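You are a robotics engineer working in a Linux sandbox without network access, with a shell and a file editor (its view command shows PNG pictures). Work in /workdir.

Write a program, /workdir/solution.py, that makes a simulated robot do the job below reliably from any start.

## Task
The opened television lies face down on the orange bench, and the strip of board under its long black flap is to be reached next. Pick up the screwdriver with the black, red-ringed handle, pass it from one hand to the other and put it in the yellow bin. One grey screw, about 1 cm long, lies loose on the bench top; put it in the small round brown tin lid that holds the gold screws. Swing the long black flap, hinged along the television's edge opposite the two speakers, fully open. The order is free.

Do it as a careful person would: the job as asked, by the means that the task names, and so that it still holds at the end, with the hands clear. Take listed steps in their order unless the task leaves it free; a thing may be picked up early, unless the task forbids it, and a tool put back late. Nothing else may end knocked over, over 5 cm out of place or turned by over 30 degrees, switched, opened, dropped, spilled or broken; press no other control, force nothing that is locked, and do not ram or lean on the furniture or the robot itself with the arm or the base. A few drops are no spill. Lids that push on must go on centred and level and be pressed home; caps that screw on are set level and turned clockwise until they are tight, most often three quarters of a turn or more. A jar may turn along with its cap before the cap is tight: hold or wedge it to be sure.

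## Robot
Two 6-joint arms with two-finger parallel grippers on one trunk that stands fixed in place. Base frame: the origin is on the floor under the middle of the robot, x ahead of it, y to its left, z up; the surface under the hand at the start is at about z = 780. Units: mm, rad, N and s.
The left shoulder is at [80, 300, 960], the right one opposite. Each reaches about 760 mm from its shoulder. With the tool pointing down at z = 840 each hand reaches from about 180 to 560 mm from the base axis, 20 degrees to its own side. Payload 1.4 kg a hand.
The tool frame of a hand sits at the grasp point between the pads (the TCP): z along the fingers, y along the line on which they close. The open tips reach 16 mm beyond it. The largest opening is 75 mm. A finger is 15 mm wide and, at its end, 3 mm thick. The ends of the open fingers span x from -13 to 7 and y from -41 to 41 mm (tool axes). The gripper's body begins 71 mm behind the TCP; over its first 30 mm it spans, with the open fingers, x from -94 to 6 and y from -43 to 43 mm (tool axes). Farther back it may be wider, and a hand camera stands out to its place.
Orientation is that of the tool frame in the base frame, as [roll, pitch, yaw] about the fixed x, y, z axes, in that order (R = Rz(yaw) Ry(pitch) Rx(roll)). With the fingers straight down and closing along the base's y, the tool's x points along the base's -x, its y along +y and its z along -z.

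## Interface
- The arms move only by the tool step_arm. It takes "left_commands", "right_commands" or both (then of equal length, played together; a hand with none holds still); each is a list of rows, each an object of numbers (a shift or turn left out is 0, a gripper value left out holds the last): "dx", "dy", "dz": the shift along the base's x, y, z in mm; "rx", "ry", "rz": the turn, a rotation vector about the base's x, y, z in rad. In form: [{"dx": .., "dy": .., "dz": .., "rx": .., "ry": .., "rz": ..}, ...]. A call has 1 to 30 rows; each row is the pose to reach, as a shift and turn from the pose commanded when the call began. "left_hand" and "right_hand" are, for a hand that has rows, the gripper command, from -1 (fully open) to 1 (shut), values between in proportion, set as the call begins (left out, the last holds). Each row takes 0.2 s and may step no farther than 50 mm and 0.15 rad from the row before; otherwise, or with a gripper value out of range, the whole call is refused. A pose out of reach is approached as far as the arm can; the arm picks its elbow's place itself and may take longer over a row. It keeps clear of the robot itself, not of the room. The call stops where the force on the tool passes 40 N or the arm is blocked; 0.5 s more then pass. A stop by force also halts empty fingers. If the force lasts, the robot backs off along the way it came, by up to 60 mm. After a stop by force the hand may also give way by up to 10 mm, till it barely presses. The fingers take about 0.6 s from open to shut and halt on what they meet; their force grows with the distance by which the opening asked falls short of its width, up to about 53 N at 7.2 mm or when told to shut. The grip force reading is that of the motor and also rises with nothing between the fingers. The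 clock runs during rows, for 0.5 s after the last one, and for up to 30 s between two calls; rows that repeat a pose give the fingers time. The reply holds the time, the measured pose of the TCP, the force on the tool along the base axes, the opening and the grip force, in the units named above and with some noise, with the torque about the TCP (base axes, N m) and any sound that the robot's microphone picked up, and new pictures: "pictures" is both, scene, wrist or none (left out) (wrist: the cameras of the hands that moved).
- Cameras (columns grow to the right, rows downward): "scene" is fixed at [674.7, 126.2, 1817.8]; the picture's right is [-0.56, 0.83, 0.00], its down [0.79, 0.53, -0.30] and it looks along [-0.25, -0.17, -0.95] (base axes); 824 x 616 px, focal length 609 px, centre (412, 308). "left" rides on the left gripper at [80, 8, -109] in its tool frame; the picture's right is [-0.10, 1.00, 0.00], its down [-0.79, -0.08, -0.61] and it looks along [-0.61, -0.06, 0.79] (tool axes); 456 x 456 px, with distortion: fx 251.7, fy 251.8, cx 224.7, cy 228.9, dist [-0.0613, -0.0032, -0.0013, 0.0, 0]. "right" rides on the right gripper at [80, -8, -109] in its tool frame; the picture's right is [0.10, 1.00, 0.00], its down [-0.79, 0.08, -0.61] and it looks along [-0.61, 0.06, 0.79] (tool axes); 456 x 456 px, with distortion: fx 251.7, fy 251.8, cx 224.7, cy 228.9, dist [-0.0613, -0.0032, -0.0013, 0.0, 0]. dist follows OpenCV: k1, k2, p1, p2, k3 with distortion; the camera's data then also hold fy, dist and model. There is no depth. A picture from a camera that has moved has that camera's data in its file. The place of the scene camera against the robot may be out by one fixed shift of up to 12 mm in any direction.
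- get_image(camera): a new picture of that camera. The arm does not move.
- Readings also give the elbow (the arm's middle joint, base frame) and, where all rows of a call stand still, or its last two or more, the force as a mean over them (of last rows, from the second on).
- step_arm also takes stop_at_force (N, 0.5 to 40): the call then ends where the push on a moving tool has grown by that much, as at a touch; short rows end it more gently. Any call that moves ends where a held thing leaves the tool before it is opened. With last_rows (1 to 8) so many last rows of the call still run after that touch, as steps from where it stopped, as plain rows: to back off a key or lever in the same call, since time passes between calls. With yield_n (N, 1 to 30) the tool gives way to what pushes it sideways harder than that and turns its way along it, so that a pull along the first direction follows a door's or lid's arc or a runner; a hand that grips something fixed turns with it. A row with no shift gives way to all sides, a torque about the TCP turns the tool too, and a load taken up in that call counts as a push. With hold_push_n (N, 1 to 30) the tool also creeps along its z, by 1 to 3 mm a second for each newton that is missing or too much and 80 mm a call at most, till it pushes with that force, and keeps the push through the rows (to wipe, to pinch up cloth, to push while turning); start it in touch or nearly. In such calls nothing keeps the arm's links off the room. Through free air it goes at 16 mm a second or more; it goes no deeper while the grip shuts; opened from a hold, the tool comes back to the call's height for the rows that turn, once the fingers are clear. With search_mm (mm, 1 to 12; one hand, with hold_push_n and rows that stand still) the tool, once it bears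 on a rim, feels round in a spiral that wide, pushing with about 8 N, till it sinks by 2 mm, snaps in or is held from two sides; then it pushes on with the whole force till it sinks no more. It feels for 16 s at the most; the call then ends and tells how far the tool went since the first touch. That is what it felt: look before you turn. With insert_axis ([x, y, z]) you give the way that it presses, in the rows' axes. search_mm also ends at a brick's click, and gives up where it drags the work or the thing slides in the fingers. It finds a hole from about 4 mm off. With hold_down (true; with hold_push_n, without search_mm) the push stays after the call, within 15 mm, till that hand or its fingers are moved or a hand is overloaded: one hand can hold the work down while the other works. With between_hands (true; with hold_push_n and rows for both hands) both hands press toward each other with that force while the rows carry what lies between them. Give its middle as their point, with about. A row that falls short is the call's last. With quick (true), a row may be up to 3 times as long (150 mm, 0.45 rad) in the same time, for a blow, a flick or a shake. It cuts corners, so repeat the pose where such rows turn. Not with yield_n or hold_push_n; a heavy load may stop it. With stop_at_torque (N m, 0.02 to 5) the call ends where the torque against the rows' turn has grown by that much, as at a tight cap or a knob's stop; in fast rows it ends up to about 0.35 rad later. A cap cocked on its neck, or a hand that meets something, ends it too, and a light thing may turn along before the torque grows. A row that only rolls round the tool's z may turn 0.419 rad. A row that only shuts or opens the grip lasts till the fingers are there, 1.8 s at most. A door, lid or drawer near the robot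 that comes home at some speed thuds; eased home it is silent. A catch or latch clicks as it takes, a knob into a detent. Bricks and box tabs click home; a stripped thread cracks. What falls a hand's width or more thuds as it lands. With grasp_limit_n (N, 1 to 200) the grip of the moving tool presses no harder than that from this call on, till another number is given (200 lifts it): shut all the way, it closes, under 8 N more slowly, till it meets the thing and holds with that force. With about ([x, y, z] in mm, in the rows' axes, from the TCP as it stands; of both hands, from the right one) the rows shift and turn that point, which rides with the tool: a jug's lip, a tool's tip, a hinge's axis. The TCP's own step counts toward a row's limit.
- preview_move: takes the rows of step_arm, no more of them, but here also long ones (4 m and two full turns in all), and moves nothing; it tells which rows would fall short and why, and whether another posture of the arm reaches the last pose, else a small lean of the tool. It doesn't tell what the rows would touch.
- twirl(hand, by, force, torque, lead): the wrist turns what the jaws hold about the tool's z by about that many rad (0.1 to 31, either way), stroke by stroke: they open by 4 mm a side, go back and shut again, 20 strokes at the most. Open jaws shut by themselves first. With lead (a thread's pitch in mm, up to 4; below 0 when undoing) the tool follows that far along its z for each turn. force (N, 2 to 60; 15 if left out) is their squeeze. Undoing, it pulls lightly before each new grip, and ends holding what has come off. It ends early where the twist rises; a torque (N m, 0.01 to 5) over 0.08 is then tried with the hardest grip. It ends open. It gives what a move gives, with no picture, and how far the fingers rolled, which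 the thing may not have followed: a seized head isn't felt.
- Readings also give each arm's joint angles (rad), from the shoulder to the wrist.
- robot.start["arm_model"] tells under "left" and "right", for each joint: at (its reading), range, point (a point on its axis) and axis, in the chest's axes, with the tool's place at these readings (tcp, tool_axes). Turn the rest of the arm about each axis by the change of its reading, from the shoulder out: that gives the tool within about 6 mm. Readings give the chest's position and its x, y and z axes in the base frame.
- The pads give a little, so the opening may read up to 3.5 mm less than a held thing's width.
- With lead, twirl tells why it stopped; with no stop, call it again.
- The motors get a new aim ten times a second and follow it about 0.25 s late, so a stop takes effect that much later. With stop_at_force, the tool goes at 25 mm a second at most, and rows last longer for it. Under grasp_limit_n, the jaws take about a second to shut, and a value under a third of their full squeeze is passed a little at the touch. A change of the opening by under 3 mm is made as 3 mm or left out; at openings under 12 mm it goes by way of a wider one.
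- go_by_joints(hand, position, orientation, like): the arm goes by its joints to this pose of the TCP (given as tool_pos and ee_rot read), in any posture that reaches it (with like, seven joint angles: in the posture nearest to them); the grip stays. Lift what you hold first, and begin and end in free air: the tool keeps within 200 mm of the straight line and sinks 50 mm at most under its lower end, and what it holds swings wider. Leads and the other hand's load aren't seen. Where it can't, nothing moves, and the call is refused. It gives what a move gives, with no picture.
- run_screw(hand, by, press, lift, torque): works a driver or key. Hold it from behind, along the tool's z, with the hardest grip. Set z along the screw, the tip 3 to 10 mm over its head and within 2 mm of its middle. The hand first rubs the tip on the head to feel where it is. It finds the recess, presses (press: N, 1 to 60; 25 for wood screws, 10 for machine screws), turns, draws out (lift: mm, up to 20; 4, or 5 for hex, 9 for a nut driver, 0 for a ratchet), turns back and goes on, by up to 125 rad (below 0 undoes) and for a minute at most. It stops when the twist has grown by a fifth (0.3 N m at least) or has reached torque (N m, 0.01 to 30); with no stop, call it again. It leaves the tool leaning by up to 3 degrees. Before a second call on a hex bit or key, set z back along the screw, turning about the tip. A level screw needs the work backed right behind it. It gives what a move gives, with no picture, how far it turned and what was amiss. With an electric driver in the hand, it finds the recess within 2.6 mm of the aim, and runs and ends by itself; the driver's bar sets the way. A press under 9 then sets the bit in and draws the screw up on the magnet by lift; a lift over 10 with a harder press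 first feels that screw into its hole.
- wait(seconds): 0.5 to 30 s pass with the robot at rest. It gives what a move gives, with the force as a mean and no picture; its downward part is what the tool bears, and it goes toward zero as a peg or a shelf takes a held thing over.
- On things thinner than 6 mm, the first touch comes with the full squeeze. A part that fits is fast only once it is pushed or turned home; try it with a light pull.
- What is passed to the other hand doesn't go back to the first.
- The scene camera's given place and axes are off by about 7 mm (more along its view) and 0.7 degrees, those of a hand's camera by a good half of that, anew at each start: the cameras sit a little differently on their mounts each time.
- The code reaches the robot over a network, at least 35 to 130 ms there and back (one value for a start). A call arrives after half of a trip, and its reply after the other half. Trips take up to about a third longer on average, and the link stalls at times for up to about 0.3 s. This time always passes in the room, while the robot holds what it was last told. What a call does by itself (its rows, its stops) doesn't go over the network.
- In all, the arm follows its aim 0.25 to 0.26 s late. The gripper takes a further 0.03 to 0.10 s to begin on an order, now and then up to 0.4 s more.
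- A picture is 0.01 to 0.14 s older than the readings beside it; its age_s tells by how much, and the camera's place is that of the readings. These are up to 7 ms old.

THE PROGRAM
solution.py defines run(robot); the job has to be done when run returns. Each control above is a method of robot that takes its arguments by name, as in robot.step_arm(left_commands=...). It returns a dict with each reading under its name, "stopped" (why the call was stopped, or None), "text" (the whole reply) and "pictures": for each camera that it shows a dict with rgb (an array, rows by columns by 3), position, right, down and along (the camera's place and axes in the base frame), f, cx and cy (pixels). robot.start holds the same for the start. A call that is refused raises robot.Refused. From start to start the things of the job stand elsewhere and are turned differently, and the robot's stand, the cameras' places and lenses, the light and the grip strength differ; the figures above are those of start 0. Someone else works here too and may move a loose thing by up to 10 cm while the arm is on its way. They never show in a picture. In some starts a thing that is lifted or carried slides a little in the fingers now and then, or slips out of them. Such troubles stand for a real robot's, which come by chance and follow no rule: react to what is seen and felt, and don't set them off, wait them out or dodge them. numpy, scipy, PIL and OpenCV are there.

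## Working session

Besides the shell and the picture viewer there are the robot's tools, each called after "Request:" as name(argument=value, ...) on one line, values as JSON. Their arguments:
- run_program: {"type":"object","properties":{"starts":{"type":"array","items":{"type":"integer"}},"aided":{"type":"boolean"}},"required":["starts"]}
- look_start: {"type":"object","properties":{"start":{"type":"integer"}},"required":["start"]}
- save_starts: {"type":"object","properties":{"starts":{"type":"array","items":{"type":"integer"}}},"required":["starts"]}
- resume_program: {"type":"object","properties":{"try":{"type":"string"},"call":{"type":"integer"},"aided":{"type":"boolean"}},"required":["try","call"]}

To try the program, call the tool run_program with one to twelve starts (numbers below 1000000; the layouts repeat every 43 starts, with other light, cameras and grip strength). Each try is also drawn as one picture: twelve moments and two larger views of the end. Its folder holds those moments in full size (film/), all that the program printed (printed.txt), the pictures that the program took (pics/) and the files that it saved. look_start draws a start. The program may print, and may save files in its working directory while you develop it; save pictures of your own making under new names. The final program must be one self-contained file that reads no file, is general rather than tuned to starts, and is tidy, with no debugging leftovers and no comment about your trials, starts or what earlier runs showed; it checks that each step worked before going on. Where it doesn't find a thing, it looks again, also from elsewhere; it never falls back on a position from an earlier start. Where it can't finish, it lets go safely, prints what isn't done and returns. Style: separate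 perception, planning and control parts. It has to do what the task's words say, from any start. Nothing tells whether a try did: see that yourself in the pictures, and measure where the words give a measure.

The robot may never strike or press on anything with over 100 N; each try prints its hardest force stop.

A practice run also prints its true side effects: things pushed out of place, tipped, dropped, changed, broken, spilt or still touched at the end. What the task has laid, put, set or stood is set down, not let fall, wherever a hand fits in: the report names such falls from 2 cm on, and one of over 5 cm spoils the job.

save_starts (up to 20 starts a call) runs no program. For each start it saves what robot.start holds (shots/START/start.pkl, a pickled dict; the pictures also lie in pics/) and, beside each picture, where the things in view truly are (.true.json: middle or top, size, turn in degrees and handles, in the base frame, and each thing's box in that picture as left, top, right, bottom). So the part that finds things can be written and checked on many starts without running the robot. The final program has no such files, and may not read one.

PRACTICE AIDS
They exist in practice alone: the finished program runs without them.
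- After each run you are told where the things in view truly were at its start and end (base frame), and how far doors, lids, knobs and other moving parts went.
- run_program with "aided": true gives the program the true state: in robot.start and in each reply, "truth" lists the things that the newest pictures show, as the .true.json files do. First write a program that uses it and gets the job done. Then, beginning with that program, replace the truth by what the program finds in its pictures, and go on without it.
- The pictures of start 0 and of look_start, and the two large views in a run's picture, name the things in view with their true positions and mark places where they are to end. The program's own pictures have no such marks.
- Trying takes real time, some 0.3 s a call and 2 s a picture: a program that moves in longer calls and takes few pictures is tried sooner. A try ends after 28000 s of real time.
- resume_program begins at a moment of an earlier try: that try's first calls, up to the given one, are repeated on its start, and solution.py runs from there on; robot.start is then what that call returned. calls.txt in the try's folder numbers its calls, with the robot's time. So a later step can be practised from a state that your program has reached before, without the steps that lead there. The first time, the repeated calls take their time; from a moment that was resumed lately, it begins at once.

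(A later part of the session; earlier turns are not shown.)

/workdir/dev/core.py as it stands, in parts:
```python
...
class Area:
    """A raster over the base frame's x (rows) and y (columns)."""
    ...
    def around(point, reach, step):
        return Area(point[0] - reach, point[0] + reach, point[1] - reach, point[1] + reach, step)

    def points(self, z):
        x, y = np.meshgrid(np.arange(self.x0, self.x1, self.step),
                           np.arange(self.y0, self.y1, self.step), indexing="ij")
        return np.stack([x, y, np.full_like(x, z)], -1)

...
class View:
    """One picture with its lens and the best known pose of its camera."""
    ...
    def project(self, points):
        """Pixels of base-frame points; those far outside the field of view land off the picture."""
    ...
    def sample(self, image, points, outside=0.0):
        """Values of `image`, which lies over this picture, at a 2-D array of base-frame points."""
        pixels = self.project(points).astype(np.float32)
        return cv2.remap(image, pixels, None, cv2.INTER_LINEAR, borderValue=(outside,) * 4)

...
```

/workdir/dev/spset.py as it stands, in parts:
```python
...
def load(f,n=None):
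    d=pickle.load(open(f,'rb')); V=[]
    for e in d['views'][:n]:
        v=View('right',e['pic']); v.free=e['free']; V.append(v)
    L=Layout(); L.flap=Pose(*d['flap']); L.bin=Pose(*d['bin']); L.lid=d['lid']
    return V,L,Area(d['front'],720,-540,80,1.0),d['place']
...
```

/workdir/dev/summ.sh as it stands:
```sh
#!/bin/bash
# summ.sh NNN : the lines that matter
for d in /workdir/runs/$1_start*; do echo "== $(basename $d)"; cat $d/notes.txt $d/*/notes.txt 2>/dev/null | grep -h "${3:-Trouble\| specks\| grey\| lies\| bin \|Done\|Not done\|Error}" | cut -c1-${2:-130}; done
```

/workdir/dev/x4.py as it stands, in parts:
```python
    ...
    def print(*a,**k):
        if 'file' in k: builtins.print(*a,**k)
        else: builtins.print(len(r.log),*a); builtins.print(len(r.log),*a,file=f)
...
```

Request:
run_program(starts=[53,54,60,65])

```text
start 53: the program ran to its end; ended at 327 s after 189 calls; force stops 0; side effects: none; picture: runs/024_start53/film.png
truly, at the start (base frame, mm): black cross-head screwdriver middle [437.0, 86.0, 807.0], turned -150.0 degrees; salvage bin middle [459.0, -364.0, 817.0], turned -4.0 degrees; spare screw middle [366.0, -76.0, 784.0], turned -145.0 degrees; tin lid middle [567.0, -151.0, 784.0], turned 169.0 degrees; source board cover middle [638.0, 311.0, 808.0], turned to -0.0 degrees (shut 0.0, open 130.0); board screw middle [387.0, 288.0, 804.0], turned -85.0 degrees; speaker lead plug middle [396.0, 335.0, 808.0], turned 170.0 degrees; right speaker lead middle [377.0, 282.0, 803.0]; key lead plug middle [434.0, 339.0, 808.0], turned 169.0 degrees; key lead middle [388.0, 346.0, 802.0]; tape on the bracket middle [350.0, 292.0, 801.0], its own corners [[338.0, 331.0, 801.0], [345.0, 251.0, 801.0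], [363.0, 253.0, 801.0], [355.0, 333.0, 801.0]], 100% lying open; backlight lead plug middle [455.0, 341.0, 808.0], turned 170.0 degrees; left speaker lead middle [364.0, 362.0, 806.0]; main board middle [461.0, 253.0, 812.0], turned 170.0 degrees; tape over the leads middle [445.0, 370.0, 800.0], its own corners [[410.0, 354.0, 799.0], [484.0, 370.0, 799.0], [481.0, 386.0, 799.0], [406.0, 370.0, 799.0]], 100% lying open; key and sensor board middle [319.0, 286.0, 795.0], turned -85.0 degrees
truly, at the end (base frame, mm): black cross-head screwdriver middle [462.0, -361.0, 790.0], turned 86.0 degrees; salvage bin middle [458.0, -364.0, 817.0], turned -4.0 degrees; tin lid middle [567.0, -151.0, 784.0], turned 169.0 degrees; source board cover middle [674.0, 315.0, 813.0], turned to 130.0 degrees (shut 0.0, open 130.0); left speaker middle [333.0, 407.0, 813.0], turned -85.0 degrees; left speaker lead middle [369.0, 365.0, 806.0]; backlight lead middle [416.0, 469.0, 801.0]; tape on the backlight lead middle [426.0, 503.0, 799.0], its own corners [[394.0, 484.0, 799.0], [463.0, 505.0, 799.0], [458.0, 521.0, 799.0], [389.0, 500.0, 799.0]], 100% lying open; key lead middle [393.0, 349.0, 802.0]; tape on the bracket middle [355.0, 295.0, 801.0], its own corners [[343.0, 334.0, 801.0], [350.0, 254.0, 801.0], [368.0, 256.0, 801.0], [361.0, 336.0, 801.0]], 100% lying open; key and sensor board middle [324.0, 289.0, 795.0], turned -85.0 degrees; tape over the leads middle [451.0, 373.0, 800.0], its own corners [[415.0, 356.0, 799.0], [490.0, 372.0, 799.0], [487.0, 388.0, 799.0], [412.0, 373.0, 799.0]], 100% lying open; right speaker lead middle [382.0, 285.0, 803.0]; television bezel middle [488.0, 304.0, 789.0], turned -85.0 degrees; main board middle [466.0, 256.0, 812.0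], turned 168.0 degrees; opened television middle [495.0, 305.0, 801.0], turned -85.0 degrees
truly, parts that move: source board cover turns from 0 (shut) to 130 (open) degrees: -0 at the start, -0 to 130 on the way, 130 at the end
189 Done.

start 54: the program ran to its end; ended at 309 s after 189 calls; force stops 0; side effects: none; picture: runs/024_start54/film.png
truly, at the start (base frame, mm): black cross-head screwdriver middle [487.0, 86.0, 807.0], turned -150.0 degrees; salvage bin middle [474.0, -310.0, 817.0], turned 154.0 degrees; spare screw middle [417.0, -76.0, 784.0], turned 178.0 degrees; tin lid middle [554.0, -142.0, 784.0], turned -5.0 degrees; source board cover middle [688.0, 311.0, 808.0], turned to -0.0 degrees (shut 0.0, open 130.0); tape on the bracket middle [400.0, 292.0, 801.0], its own corners [[388.0, 331.0, 801.0], [395.0, 251.0, 801.0], [413.0, 253.0, 801.0], [405.0, 333.0, 801.0]], 100% lying open; right speaker lead middle [427.0, 282.0, 803.0]; board screw middle [437.0, 288.0, 804.0], turned -85.0 degrees; speaker lead plug middle [446.0, 335.0, 808.0], turned 170.0 degrees; key and sensor board middle [369.0, 286.0, 795.0], turned -85.0 degrees; left speaker lead middle [414.0, 362.0, 806.0]; key lead middle [438.0, 346.0, 802.0]; key lead plug middle [484.0, 339.0, 808.0], turned 169.0 degrees; left speaker middle [377.0, 404.0, 813.0], turned -85.0 degrees; main board middle [511.0, 253.0, 812.0], turned 170.0 degrees; backlight lead plug middle [505.0, 341.0, 808.0], turned 170.0 degrees
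truly, at the end (base frame, mm): black cross-head screwdriver middle [476.0, -313.0, 790.0], turned -119.0 degrees; salvage bin middle [474.0, -309.0, 817.0], turned 153.0 degrees; tin lid middle [554.0, -142.0, 784.0], turned -5.0 degrees; source board cover middle [719.0, 315.0, 813.0], turned to 130.0 degrees (shut 0.0, open 130.0); left speaker middle [378.0, 404.0, 813.0], turned -84.0 degrees; left speaker lead middle [414.0, 362.0, 806.0]; backlight lead middle [460.0, 467.0, 801.0]; key lead middle [438.0, 347.0, 802.0]; tape on the backlight lead middle [470.0, 500.0, 799.0], its own corners [[439.0, 481.0, 799.0], [507.0, 503.0, 799.0], [502.0, 519.0, 799.0], [433.0, 498.0, 799.0]], 100% lying open; key and sensor board middle [369.0, 286.0, 795.0], turned -85.0 degrees; tape on the bracket middle [401.0, 292.0, 801.0], its own corners [[388.0, 331.0, 801.0], [396.0, 252.0, 801.0], [414.0, 253.0, 801.0], [406.0, 333.0, 801.0]], 100% lying open; right speaker lead middle [427.0, 283.0, 803.0]; key lead plug middle [485.0, 339.0, 808.0], turned 169.0 degrees; tape over the leads middle [496.0, 371.0, 800.0], its own corners [[460.0, 354.0, 799.0], [535.0, 370.0, 799.0], [532.0, 387.0, 799.0], [457.0, 370.0, 799.0]], 100% lying open; main board middle [511.0, 254.0, 812.0], turned 170.0 degrees; television bezel middle [533.0, 302.0, 789.0], turned -85.0 degrees
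truly, parts that move: source board cover turns from 0 (shut) to 130 (open) degrees: -0 at the start, -0 to 130 on the way, 130 at the end
189 Done.

start 60: the program ran to its end; ended at 314 s after 193 calls; force stops 0; side effects: none; picture: runs/024_start60/film.png
truly, at the start (base frame, mm): black cross-head screwdriver middle [437.0, 86.0, 807.0], turned -150.0 degrees; salvage bin middle [491.0, -349.0, 817.0], turned -166.0 degrees; spare screw middle [370.0, -96.0, 784.0], turned 56.0 degrees; tin lid middle [575.0, -175.0, 784.0], turned -76.0 degrees; source board cover middle [638.0, 311.0, 808.0], turned to -0.0 degrees (shut 0.0, open 130.0); board screw middle [387.0, 288.0, 804.0], turned -85.0 degrees; right speaker lead middle [377.0, 282.0, 803.0]; speaker lead plug middle [396.0, 335.0, 808.0], turned 170.0 degrees; key lead plug middle [434.0, 339.0, 808.0], turned 169.0 degrees; tape on the bracket middle [350.0, 292.0, 801.0], its own corners [[338.0, 331.0, 801.0], [345.0, 251.0, 801.0], [363.0, 253.0, 801.0], [355.0, 333.0, 801.0]], 100% lying open; key lead middle [388.0, 346.0, 802.0]; backlight lead plug middle [455.0, 341.0, 808.0], turned 170.0 degrees; main board middle [461.0, 253.0, 812.0], turned 170.0 degrees; left speaker lead middle [364.0, 362.0, 806.0]; key and sensor board middle [319.0, 286.0, 795.0], turned -85.0 degrees; tape over the leads middle [445.0, 370.0, 800.0], its own corners [[410.0, 354.0, 799.0], [484.0, 370.0, 799.0], [481.0, 386.0, 799.0], [406.0, 370.0, 799.0]], 100% lying open
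truly, at the end (base frame, mm): black cross-head screwdriver middle [497.0, -346.0, 790.0], turned 104.0 degrees; salvage bin middle [488.0, -350.0, 817.0], turned -166.0 degrees; tin lid middle [576.0, -175.0, 784.0], turned -76.0 degrees; source board cover middle [676.0, 316.0, 813.0], turned to 130.0 degrees (shut 0.0, open 130.0); left speaker middle [335.0, 407.0, 813.0], turned -85.0 degrees; left speaker lead middle [371.0, 365.0, 806.0]; backlight lead middle [417.0, 470.0, 801.0]; tape on the backlight lead middle [428.0, 503.0, 799.0], its own corners [[396.0, 484.0, 799.0], [464.0, 505.0, 799.0], [459.0, 522.0, 799.0], [391.0, 501.0, 799.0]], 100% lying open; key lead middle [395.0, 350.0, 802.0]; key and sensor board middle [325.0, 290.0, 795.0], turned -85.0 degrees; tape on the bracket middle [357.0, 296.0, 801.0], its own corners [[344.0, 335.0, 801.0], [351.0, 255.0, 801.0], [369.0, 256.0, 801.0], [362.0, 336.0, 801.0]], 100% lying open; tape over the leads middle [452.0, 373.0, 800.0], its own corners [[417.0, 357.0, 799.0], [491.0, 372.0, 799.0], [488.0, 389.0, 799.0], [413.0, 373.0, 799.0]], 100% lying open; right speaker lead middle [383.0, 286.0, 803.0]; television bezel middle [490.0, 305.0, 789.0], turned -85.0 degrees; main board middle [467.0, 256.0, 812.0], turned 168.0 degrees; opened television middle [497.0, 306.0, 801.0], turned -85.0 degrees
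truly, parts that move: source board cover turns from 0 (shut) to 130 (open) degrees: -0 at the start, -0 to 130 on the way, 130 at the end
193 Done.

start 65: the program ran to its end; ended at 315 s after 183 calls; force stops 1, the hardest at 40 N; side effects: none; picture: runs/024_start65/film.png
truly, at the start (base frame, mm): black cross-head screwdriver middle [437.0, 36.0, 807.0], turned -150.0 degrees; salvage bin middle [534.0, -353.0, 817.0], turned 176.0 degrees; spare screw middle [417.0, -146.0, 784.0], turned 167.0 degrees; tin lid middle [459.0, -182.0, 784.0], turned 90.0 degrees; source board cover middle [638.0, 261.0, 808.0], turned to -0.0 degrees (shut 0.0, open 130.0); speaker lead plug middle [396.0, 285.0, 808.0], turned 170.0 degrees; key lead middle [388.0, 296.0, 802.0]; key lead plug middle [434.0, 289.0, 808.0], turned 169.0 degrees; left speaker lead middle [364.0, 312.0, 806.0]; backlight lead plug middle [455.0, 291.0, 808.0], turned 170.0 degrees; tape over the leads middle [445.0, 320.0, 800.0], its own corners [[410.0, 304.0, 799.0], [484.0, 320.0, 799.0], [481.0, 336.0, 799.0], [406.0, 320.0, 799.0]], 100% lying open; board screw middle [387.0, 238.0, 804.0], turned -85.0 degrees; right speaker lead middle [377.0, 232.0, 803.0]; tape on the bracket middle [350.0, 242.0, 801.0], its own corners [[338.0, 281.0, 801.0], [345.0, 201.0, 801.0], [363.0, 203.0, 801.0], [355.0, 283.0, 801.0]], 100% lying open; left speaker middle [327.0, 354.0, 813.0], turned -85.0 degrees; television bezel middle [483.0, 252.0, 789.0], turned -85.0 degrees
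truly, at the end (base frame, mm): black cross-head screwdriver middle [533.0, -352.0, 790.0], turned 83.0 degrees; salvage bin middle [534.0, -353.0, 817.0], turned 176.0 degrees; tin lid middle [459.0, -182.0, 784.0], turned 90.0 degrees; source board cover middle [670.0, 265.0, 813.0], turned to 130.0 degrees (shut 0.0, open 130.0); left speaker middle [329.0, 355.0, 813.0], turned -85.0 degrees; backlight lead middle [411.0, 417.0, 801.0]; tape on the backlight lead middle [421.0, 451.0, 799.0], its own corners [[390.0, 432.0, 799.0], [458.0, 453.0, 799.0], [453.0, 470.0, 799.0], [384.0, 448.0, 799.0]], 100% lying open; left speaker lead middle [365.0, 313.0, 806.0]; key lead middle [389.0, 297.0, 802.0]; tape over the leads middle [447.0, 321.0, 800.0], its own corners [[411.0, 304.0, 799.0], [486.0, 320.0, 799.0], [482.0, 337.0, 799.0], [408.0, 321.0, 799.0]], 100% lying open; tape on the bracket middle [352.0, 243.0, 801.0], its own corners [[339.0, 282.0, 801.0], [346.0, 202.0, 801.0], [364.0, 204.0, 801.0], [357.0, 283.0, 801.0]], 100% lying open; key and sensor board middle [320.0, 237.0, 795.0], turned -85.0 degrees; right speaker lead middle [378.0, 233.0, 803.0]; television bezel middle [484.0, 253.0, 789.0], turned -85.0 degrees; opened television middle [492.0, 254.0, 801.0], turned -85.0 degrees; spare screw middle [449.0, -192.0, 786.0], turned 177.0 degrees
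truly, parts that move: source board cover turns from 0 (shut) to 130 (open) degrees: -0 at the start, -0 to 130 on the way, 130 at the end
183 Done.
```

```bash
cd /workdir; dev/summ.sh 024 170 "Trouble\| specks\| grey\| lies\|Done\|Not done\|Error\|Halted\| arc\| opening\| at "; cat dev/logpic.py; cat dev/lidpics.py
```

```text
== 024_start53
41 specks [370. -68. 785.] s0.030 v3 r0.04 0.021; [645. -70. 787.] s0.017 v6 r0.03 0.004; [ 581. -526.  791.] s0.098 v1 r0.00 0.001;
46 specks [371. -68. 785.] s0.019 v5 r0.05 0.016; [646. -70. 787.] s0.016 v6 r0.03 0.003; [721. -57. 784.] s0.011 v2 r-0.11 0.001;
63 opening 4.5
75 at [ 0.1  0.1 -0.5]
79 grey in lid 0.365
93   at [0.4 0.  0.4]
133 lies [ 67.1   0.9   9.5 -61.9   2.9   9.5]
184 arc 4/23 8/22 14/23 28/22 45/22 61/24 75/25 92/24 106/23 117/26 130/27 135/26 141/22 144/22 148/20 148/22 151/23 153/24 155/24 155/26
189 Done.
== 024_start54
41 specks [413. -63. 787.] s0.023 v3 r0.09 0.026; [ 647. -375.  783.] s0.047 v3 r0.03 0.013; [724. -48. 785.] s0.005 v5 r0.09 0.006;
45 specks [412. -64. 788.] s0.021 v5 r0.06 0.023; [ 647. -375.  783.] s0.046 v3 r0.03 0.011; [724. -48. 785.] s0.005 v5 r0.10 0.006;
62 opening 4.8
78 at [ 0.4 -0.1  0. ]
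82 grey in lid 0.343
97   at [ 0.1 -0.3 -0.7]
138 lies [ 69.   -5.    9.5 -59.9  -0.1   9.5]
184 arc 5/23 16/22 19/22 33/22 45/23 60/23 76/24 92/24 102/24 117/25 129/25 135/24 143/20 148/19 154/18 156/18 157/18
189 Done.
== 024_start60
42 specks [ 363. -104.  787.] s0.042 v3 r0.06 0.042; [356. -19. 780.] s0.020 v3 r0.04 0.001; [ 378. -166.  782.] s0.018 v3 r0.01 0.000;
46 specks [ 364. -104.  787.] s0.041 v5 r0.08 0.045; [ 355. -137.  779.] s0.018 v4 r0.07 0.002; [ 379. -166.  781.] s0.018 v5 r0.03 0.001;
62 opening 4.4
77 at [0.6 0.6 1.6]
81 grey in lid 0.349
96   at [ 0.3  0.2 -0.2]
136 lies [-70.8  -5.5   9.5  58.2  -6.2   9.5]
188 arc 5/22 7/23 18/22 29/22 43/22 59/24 77/25 91/24 105/23 116/26 129/26 134/23 140/22 144/21 149/21 147/23 151/24 153/24 153/26 155/27 156/28 157/28
193 Done.
== 024_start65
41 specks [ 402. -151.  786.] s0.047 v5 r0.08 0.052; [346. -62. 779.] s0.023 v3 r0.03 0.001; [ 410. -462.  782.] s0.040 v2 r-0.06 0.001;
45 specks [ 401. -151.  787.] s0.045 v7 r0.06 0.046; [ 368. -211.  782.] s0.012 v5 r0.03 0.002; [ 409. -462.  782.] s0.039 v2 r-0.06 0.001;
60 opening 4.1
72 at [ 1.2  0.4 -0.3]
76 grey in lid 0.373
91   at [ 0.3 -0.5 -0.4]
130 lies [-67.8   4.8   9.3  61.1  -1.    9.9]
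178 arc 6/23 20/21 24/21 30/22 46/23 62/25 79/24 92/25 104/24 118/24 131/26 136/25 139/24 146/22 151/21 154/21 155/21 154/22
183 Done.
"logpic.py run:call,call,... ... [-c x0,y0,w,h,scale,cols]: the pictures of those calls (1-based numbers as in the notes)"
import sys,pickle,cv2,numpy as np
A=sys.argv[1:]; x0,y0,w,h,k,cols=0,0,456,456,.8,4
if '-c' in A: x0,y0,w,h,k,cols=map(float,A[-1].split(',')); A=A[:-2]
x0,y0,w,h,cols=map(int,(x0,y0,w,h,cols)); I=[]
for a in A:
    run,cs=a.split(':'); s,log=pickle.load(open(f'/workdir/runs/{run}/log.pkl','rb'))
    for c in map(int,cs.split(',')):
        while log[c-1][0]!='get_image': c+=1
        n,kw,o=log[c-1]; im=np.ascontiguousarray(o['pictures'][kw['camera']]['rgb'][:,:,::-1])
        if kw['camera']=='scene': im=cv2.resize(im[:,104:720],(456,456),interpolation=cv2.INTER_AREA)
        im=cv2.resize(im[y0:y0+h,x0:x0+w],None,fx=k,fy=k,interpolation=cv2.INTER_CUBIC if k>1 else cv2.INTER_AREA)
        cv2.putText(im,f"{run.split('start')[1]}:{c} {kw['camera']}",(3,14),0,.5,(255,255,255)); I.append(im)
cols=min(cols,len(I))
while len(I)%cols: I.append(I[0]*0)
cv2.imwrite('/workdir/v/m.png',np.vstack([np.hstack(I[i:i+cols]) for i in range(0,len(I),cols)])); print(len(I))
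"montage of the close right-hand pictures of the screw step"
import sys,pickle,cv2,numpy as np,glob
rows=[]
for d in sorted(sum([glob.glob('/workdir/runs/'+a) for a in sys.argv[1:]],[])):
    s,log=pickle.load(open(d+'/log.pkl','rb')); I=[]; z=999; op=75
    for n,k,o in log:
        if 'right_tool_pos' in o: z=o['right_tool_pos'][2]; op=o['right_opening']
        if n=='get_image' and k['camera']=='right' and z<865 and (op<12 or 17<op<23):
            im=cv2.resize(np.array(o['pictures']['right']['rgb'])[70:250,140:320,::-1],None,fx=1.2,fy=1.2,interpolation=cv2.INTER_CUBIC)
            cv2.putText(im,f"{d.split('start')[1]} z{z:.0f} o{op:.0f}",(3,14),0,.45,(255,255,255)); I.append(im)
    I=I[-7:]
    if I: rows.append(np.hstack(I+[I[0]*0]*(7-len(I))))
cv2.imwrite('/workdir/v/m.png',np.vstack(rows))
```

```bash
cd /workdir; python3 dev/logpic.py 024_start53:79 024_start54:82 024_start60:81 024_start65:76 -c 130,90,200,200,1.6,4
```

```text
4
```

View /workdir/v/m.png

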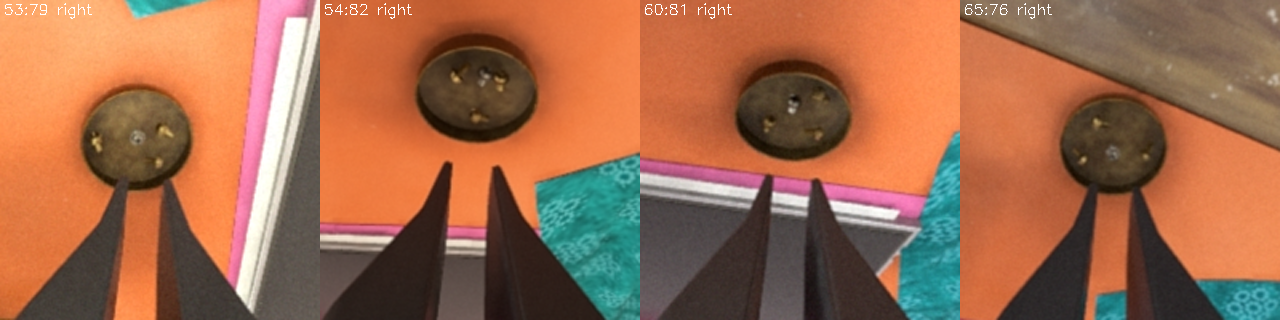

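```bash
cd /workdir; cat runs/024_start65/notes.txt | sed -n 1,40p | cut -c1-170; ls runs/024_start65 runs/024_start65/film; python3 - <<'E'
import pickle
s,log=pickle.load(open('/workdir/runs/024_start65/log.pkl','rb'))
print([(i+1,k['camera']) for i,(n,k,o) in enumerate(log) if n=='get_image' and i>60])
print([(i+1,o['stopped']) for i,(n,k,o) in enumerate(log) if o.get('stopped')])
E
```

```text
24 layout [649.8 257.8 804. ] [ 521.3 -365.3  780. ] [ 448.6 -190.8  781. ] [ 1.  -0.1 -0.   2.   1.   1.5] [-0.9  0.6 -0.3  4.4 -0.1 -3.2]
41 specks [ 402. -151.  786.] s0.047 v5 r0.08 0.052; [346. -62. 779.] s0.023 v3 r0.03 0.001; [ 410. -462.  782.] s0.040 v2 r-0.06 0.001;
45 specks [ 401. -151.  787.] s0.045 v7 r0.06 0.046; [ 368. -211.  782.] s0.012 v5 r0.03 0.002; [ 409. -462.  782.] s0.039 v2 r-0.06 0.001;
45 grasp [ 401.5 -151.   780. ] [ 0.  0. -1.] -141.44127702975064 16.483596965305132
50 aim [ 399.8 -152.5  829.4] [ 402.5 -150.   785. ] 0.046
52 aim [ 402.4 -149.9  802.3] [ 402.5 -150.   785. ] 0.048
58     held back [0.3 1.2 1.3 0.  0.2]
58 in tool [-1.4  0.2 13.8] lowest 782.7417059566526
60 opening 4.1
62 release [ 444.9 -189.6  789. ] [ 0.  0. -1.] -164.00251704114157 808.0
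65 lid [ 443.6 -188.2  781. ] 0.6397764 4.1
67 lid [ 443.6 -188.2  781. ] 0.6507612 4.1
72 at [ 1.2  0.4 -0.3]
76 grey in lid 0.373
81 sd [483.2  65.  808.5] -151.1089477028219 grasp [470.1  57.8 802.1] [ 0.2  0.1 -1. ] -151.1089477028219
84   seen [482.4  64.6 810.5] -150.62822768261012 -0.5627959735434174
86   seen [482.6  64.6 810.4] -150.66811588461195 -1.3146229284516309
91   at [ 0.3 -0.5 -0.4]
92   clasp [-15.8   0.7  11.9] 17.0
94   inspect 17.0 [-15.8   0.   11.9] (array([-15.4,  -0.1,  12.3]), array([56.5,  0.3, -9.3]), (array([1, 2, 3]), array([0. , 0.2, 0.2]), 1.1))
94 handover [496.3  23.2 844.4] [ 0.2 -0.8 -0.6] [ 0.4  0.7 -0.5] 844.4284658512742
97   inspect 17.0 [-15.4  -0.1  12.3] (array([-15.1,  -1.5,  11.5]), array([56.5,  0.8, -9.4]), (array([1, 2, 3]), array([1. , 0.6, 0.1]), 2.1))
101   offered [508.7  29.5 846.8] (array([-0.2,  0.1,  1.3]), array([-57.3,   1.5,   0.8]), (array([0, 1, 2, 3]), array([1. , 0.8, 0.3, 0.1]), 2.7))
103   offered [508.7  29.5 846.8] (array([-0.8,  1.4,  2.7]), array([-57.3,   0.7,  -0.5]), (array([1, 2, 3]), array([0.2, 0.2, 0.1]), 3.7))
105   offered [508.7  29.5 846.8] (array([-1. ,  1.4,  3.1]), array([-57.3,   0.8,  -0.9]), (array([1, 2, 3]), array([0.3, 0.7, 0.3]), 4.3))
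107   clasp [-62.4  -0.4  34.9] 14.3
112   inspect 14.3 [-62.4  -0.   34.9] (array([-61.5,   1.4,  33.7]), array([ 52.3,  -0.4, -23.4]), (array([0, 1, 2, 3]), array([2.9, 1. , 0.3, 0.2]), 2.4))
113 release [ 516.4 -365.3  785.7] [-0.  -0.4 -0.9] 84.84034877059197 9.909005194993323
117   inspect 14.3 [-61.5   1.4  33.7] (array([-62.3,   1.7,  34.4]), array([ 52.4,  -0.6, -23.3]), (array([0, 1, 2, 3]), array([4.5, 1.7, 1.6, 0.8]), 1.3))
119 bin [ 517.4 -364.2  780. ] -94.74768348650926 [ 517.9 -361.9  780. ] 84.95103667252842 0.5714074 0.5864635
119 release [ 516.9 -361.9  785.6] [-0.  -0.4 -0.9] 84.37401194296575 9.954397929303672
127     held back [ 0.4  0.3  1.   0.5  0.5 -0.2]
127 set down [-0.1  0.5  1.3] [ 512.4 -425.7  795.3]
130 lies [-67.8   4.8   9.3  61.1  -1.    9.9]
136 flap [647.9 258.3 804. ] [647.9 258.3 804. ] -> [643.9 259.5 804. ] 4.718310009527308 0.6227053 0.77083325
148 level 4.899339714237158 [-55.   -4.6   0.9]
154 in [-40.4  -0.6   2.6] [-6.8  0.7  1.5]
178 arc 6/23 20/21 24/21 30/22 46/23 62/25 79/24 92/25 104/24 118/24 131/26 136/25 139/24 146/22 151/21 154/21 155/21 154/22
182 flap seen 183 0.0
183 Done.
runs/024_start65:
calls.txt
film
film.png
log.pkl
notes.txt
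pics
printed.txt
solution.py

runs/024_start65/film:
00_0s.png
01_25s.png
02_44s.png
03_67s.png
04_89s.png
05_110s.png
06_130s.png
07_155s.png
08_196s.png
09_227s.png
10_264s.png
11_315s.png
[(62, 'scene'), (64, 'scene'), (65, 'right'), (67, 'right'), (73, 'right'), (76, 'right'), (79, 'scene'), (81, 'left'), (84, 'left'), (86, 'left'), (94, 'left'), (97, 'left'), (101, 'right'), (103, 'right'), (105, 'right'), (112, 'right'), (113, 'scene'), (117, 'right'), (118, 'right'), (119, 'scene'), (130, 'right'), (132, 'scene'), (134, 'left'), (136, 'left'), (140, 'left'), (148, 'left'), (154, 'left'), (182, 'left')]
[(147, 'stopped in row 2 (left hand): the force on the tool passed its limit at 40 N (the readings are from after the stop); the commanded pose is now the measured one')]
```

View /workdir/runs/024_start65/film.png

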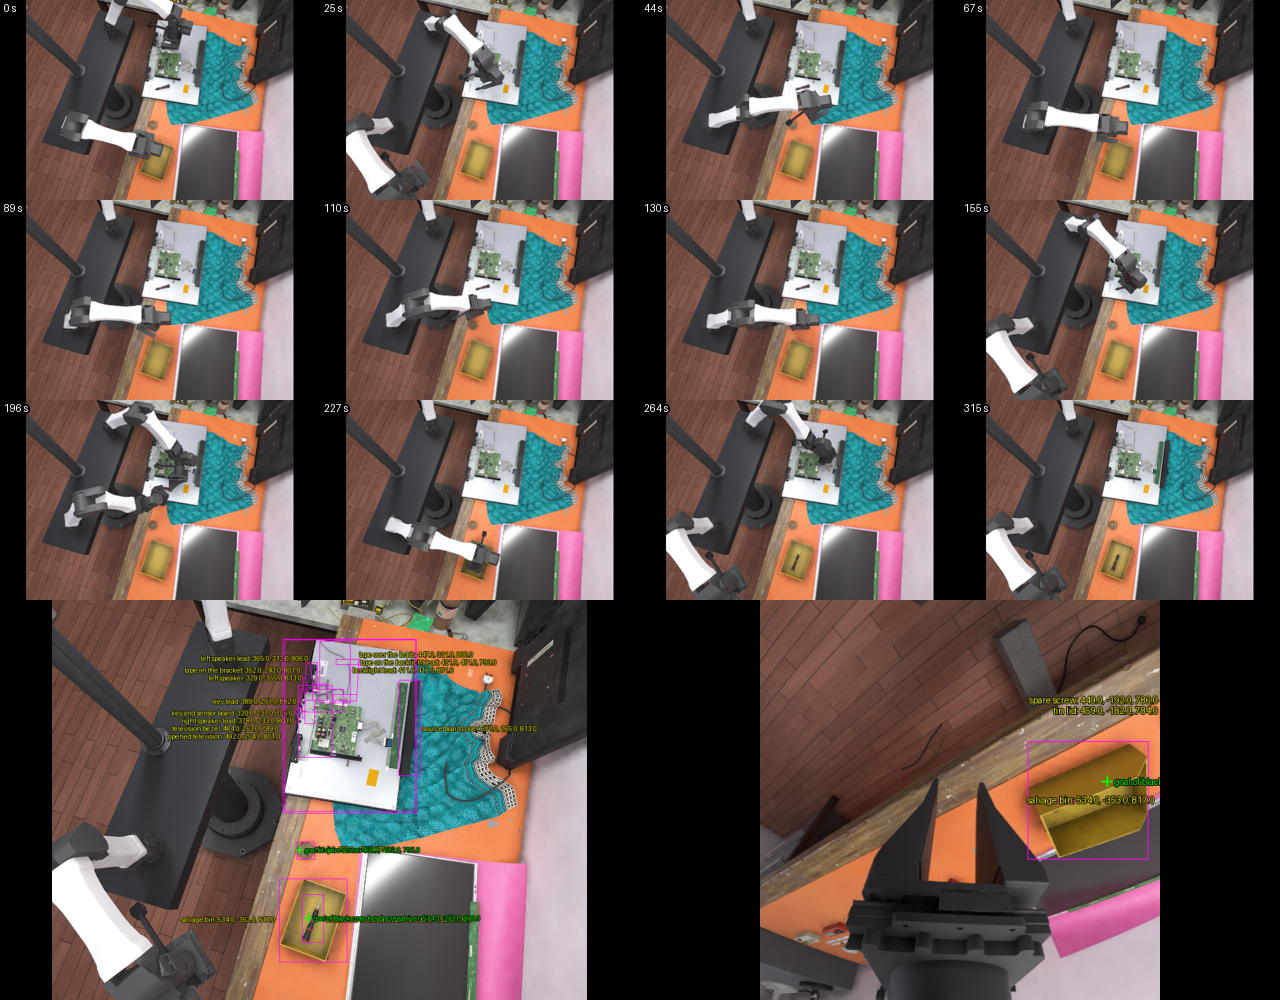

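```bash
cd /workdir; python3 - <<'E'
import pickle,sys,cv2,numpy as np
sys.path.insert(0,'dev')
from core import *
s,log=pickle.load(open('/workdir/runs/024_start65/log.pkl','rb'))
I=[]
for i,(n,k,o) in enumerate(log):
    if n=='get_image' and i>=70:
        v=View(k['camera'],o['pictures'][k['camera']])
        px=v.project(np.array([459.,-182,784]))
        if 20<px[0]<v.rgb.shape[1]-20 and 20<px[1]<v.rgb.shape[0]-20:
            P=Area.around([459,-182],60,0.5).points(784)
            im=np.ascontiguousarray(v.sample(v.rgb,P)[::-1,::-1,::-1]); cv2.putText(im,f"{i+1} {k['camera']}",(3,14),0,.5,(255,255,255)); I.append(im)
while len(I)%5: I.append(I[0]*0)
cv2.imwrite('v/m.png',np.vstack([np.hstack(I[i:i+5]) for i in range(0,len(I),5)]))
E
```

```text
(no output)
```

View /workdir/v/m.png

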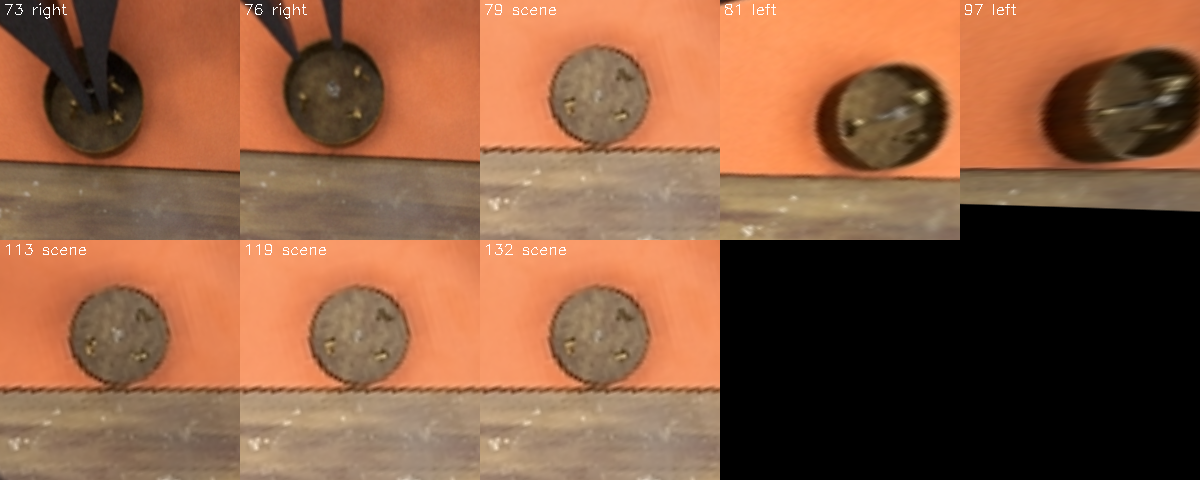

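```bash
cd /workdir; python3 - <<'E'
import glob,collections,os
c=collections.defaultdict(list)
for d in sorted(glob.glob('runs/*_start*')):
    r,s=os.path.basename(d).split('_start'); s=int(s)
    if int(r)>=15: c[s%43].append(f"{r}:{s}")
for k in range(30): print(k,*c[k])
E
du -sh runs; df -h /workdir | tail -1
```

```text
0 018:0 019:0
1 015:1 018:1
2 020:45 021:45
3 022:46
4 020:47
5 019:5
6 015:6 017:6 022:49 023:49
7 018:7 022:50
8 015:8 022:51 023:51
9 018:9 023:52
10 019:10 023:53 024:53
11 019:11 023:54 024:54
12 020:12 023:55
13 020:56 021:56
14 020:57
15 021:58
16 019:16
17 020:17 024:60
18 021:61
19 021:62 022:62
20 021:63
21 018:21
22 021:65 024:65
23 020:23
24 019:24
25 015:25 016:25
26 018:26
27 020:27
28 021:71 022:71
29
4.6G	runs
/dev/vda        252G  8.0G   74G  10% /
```

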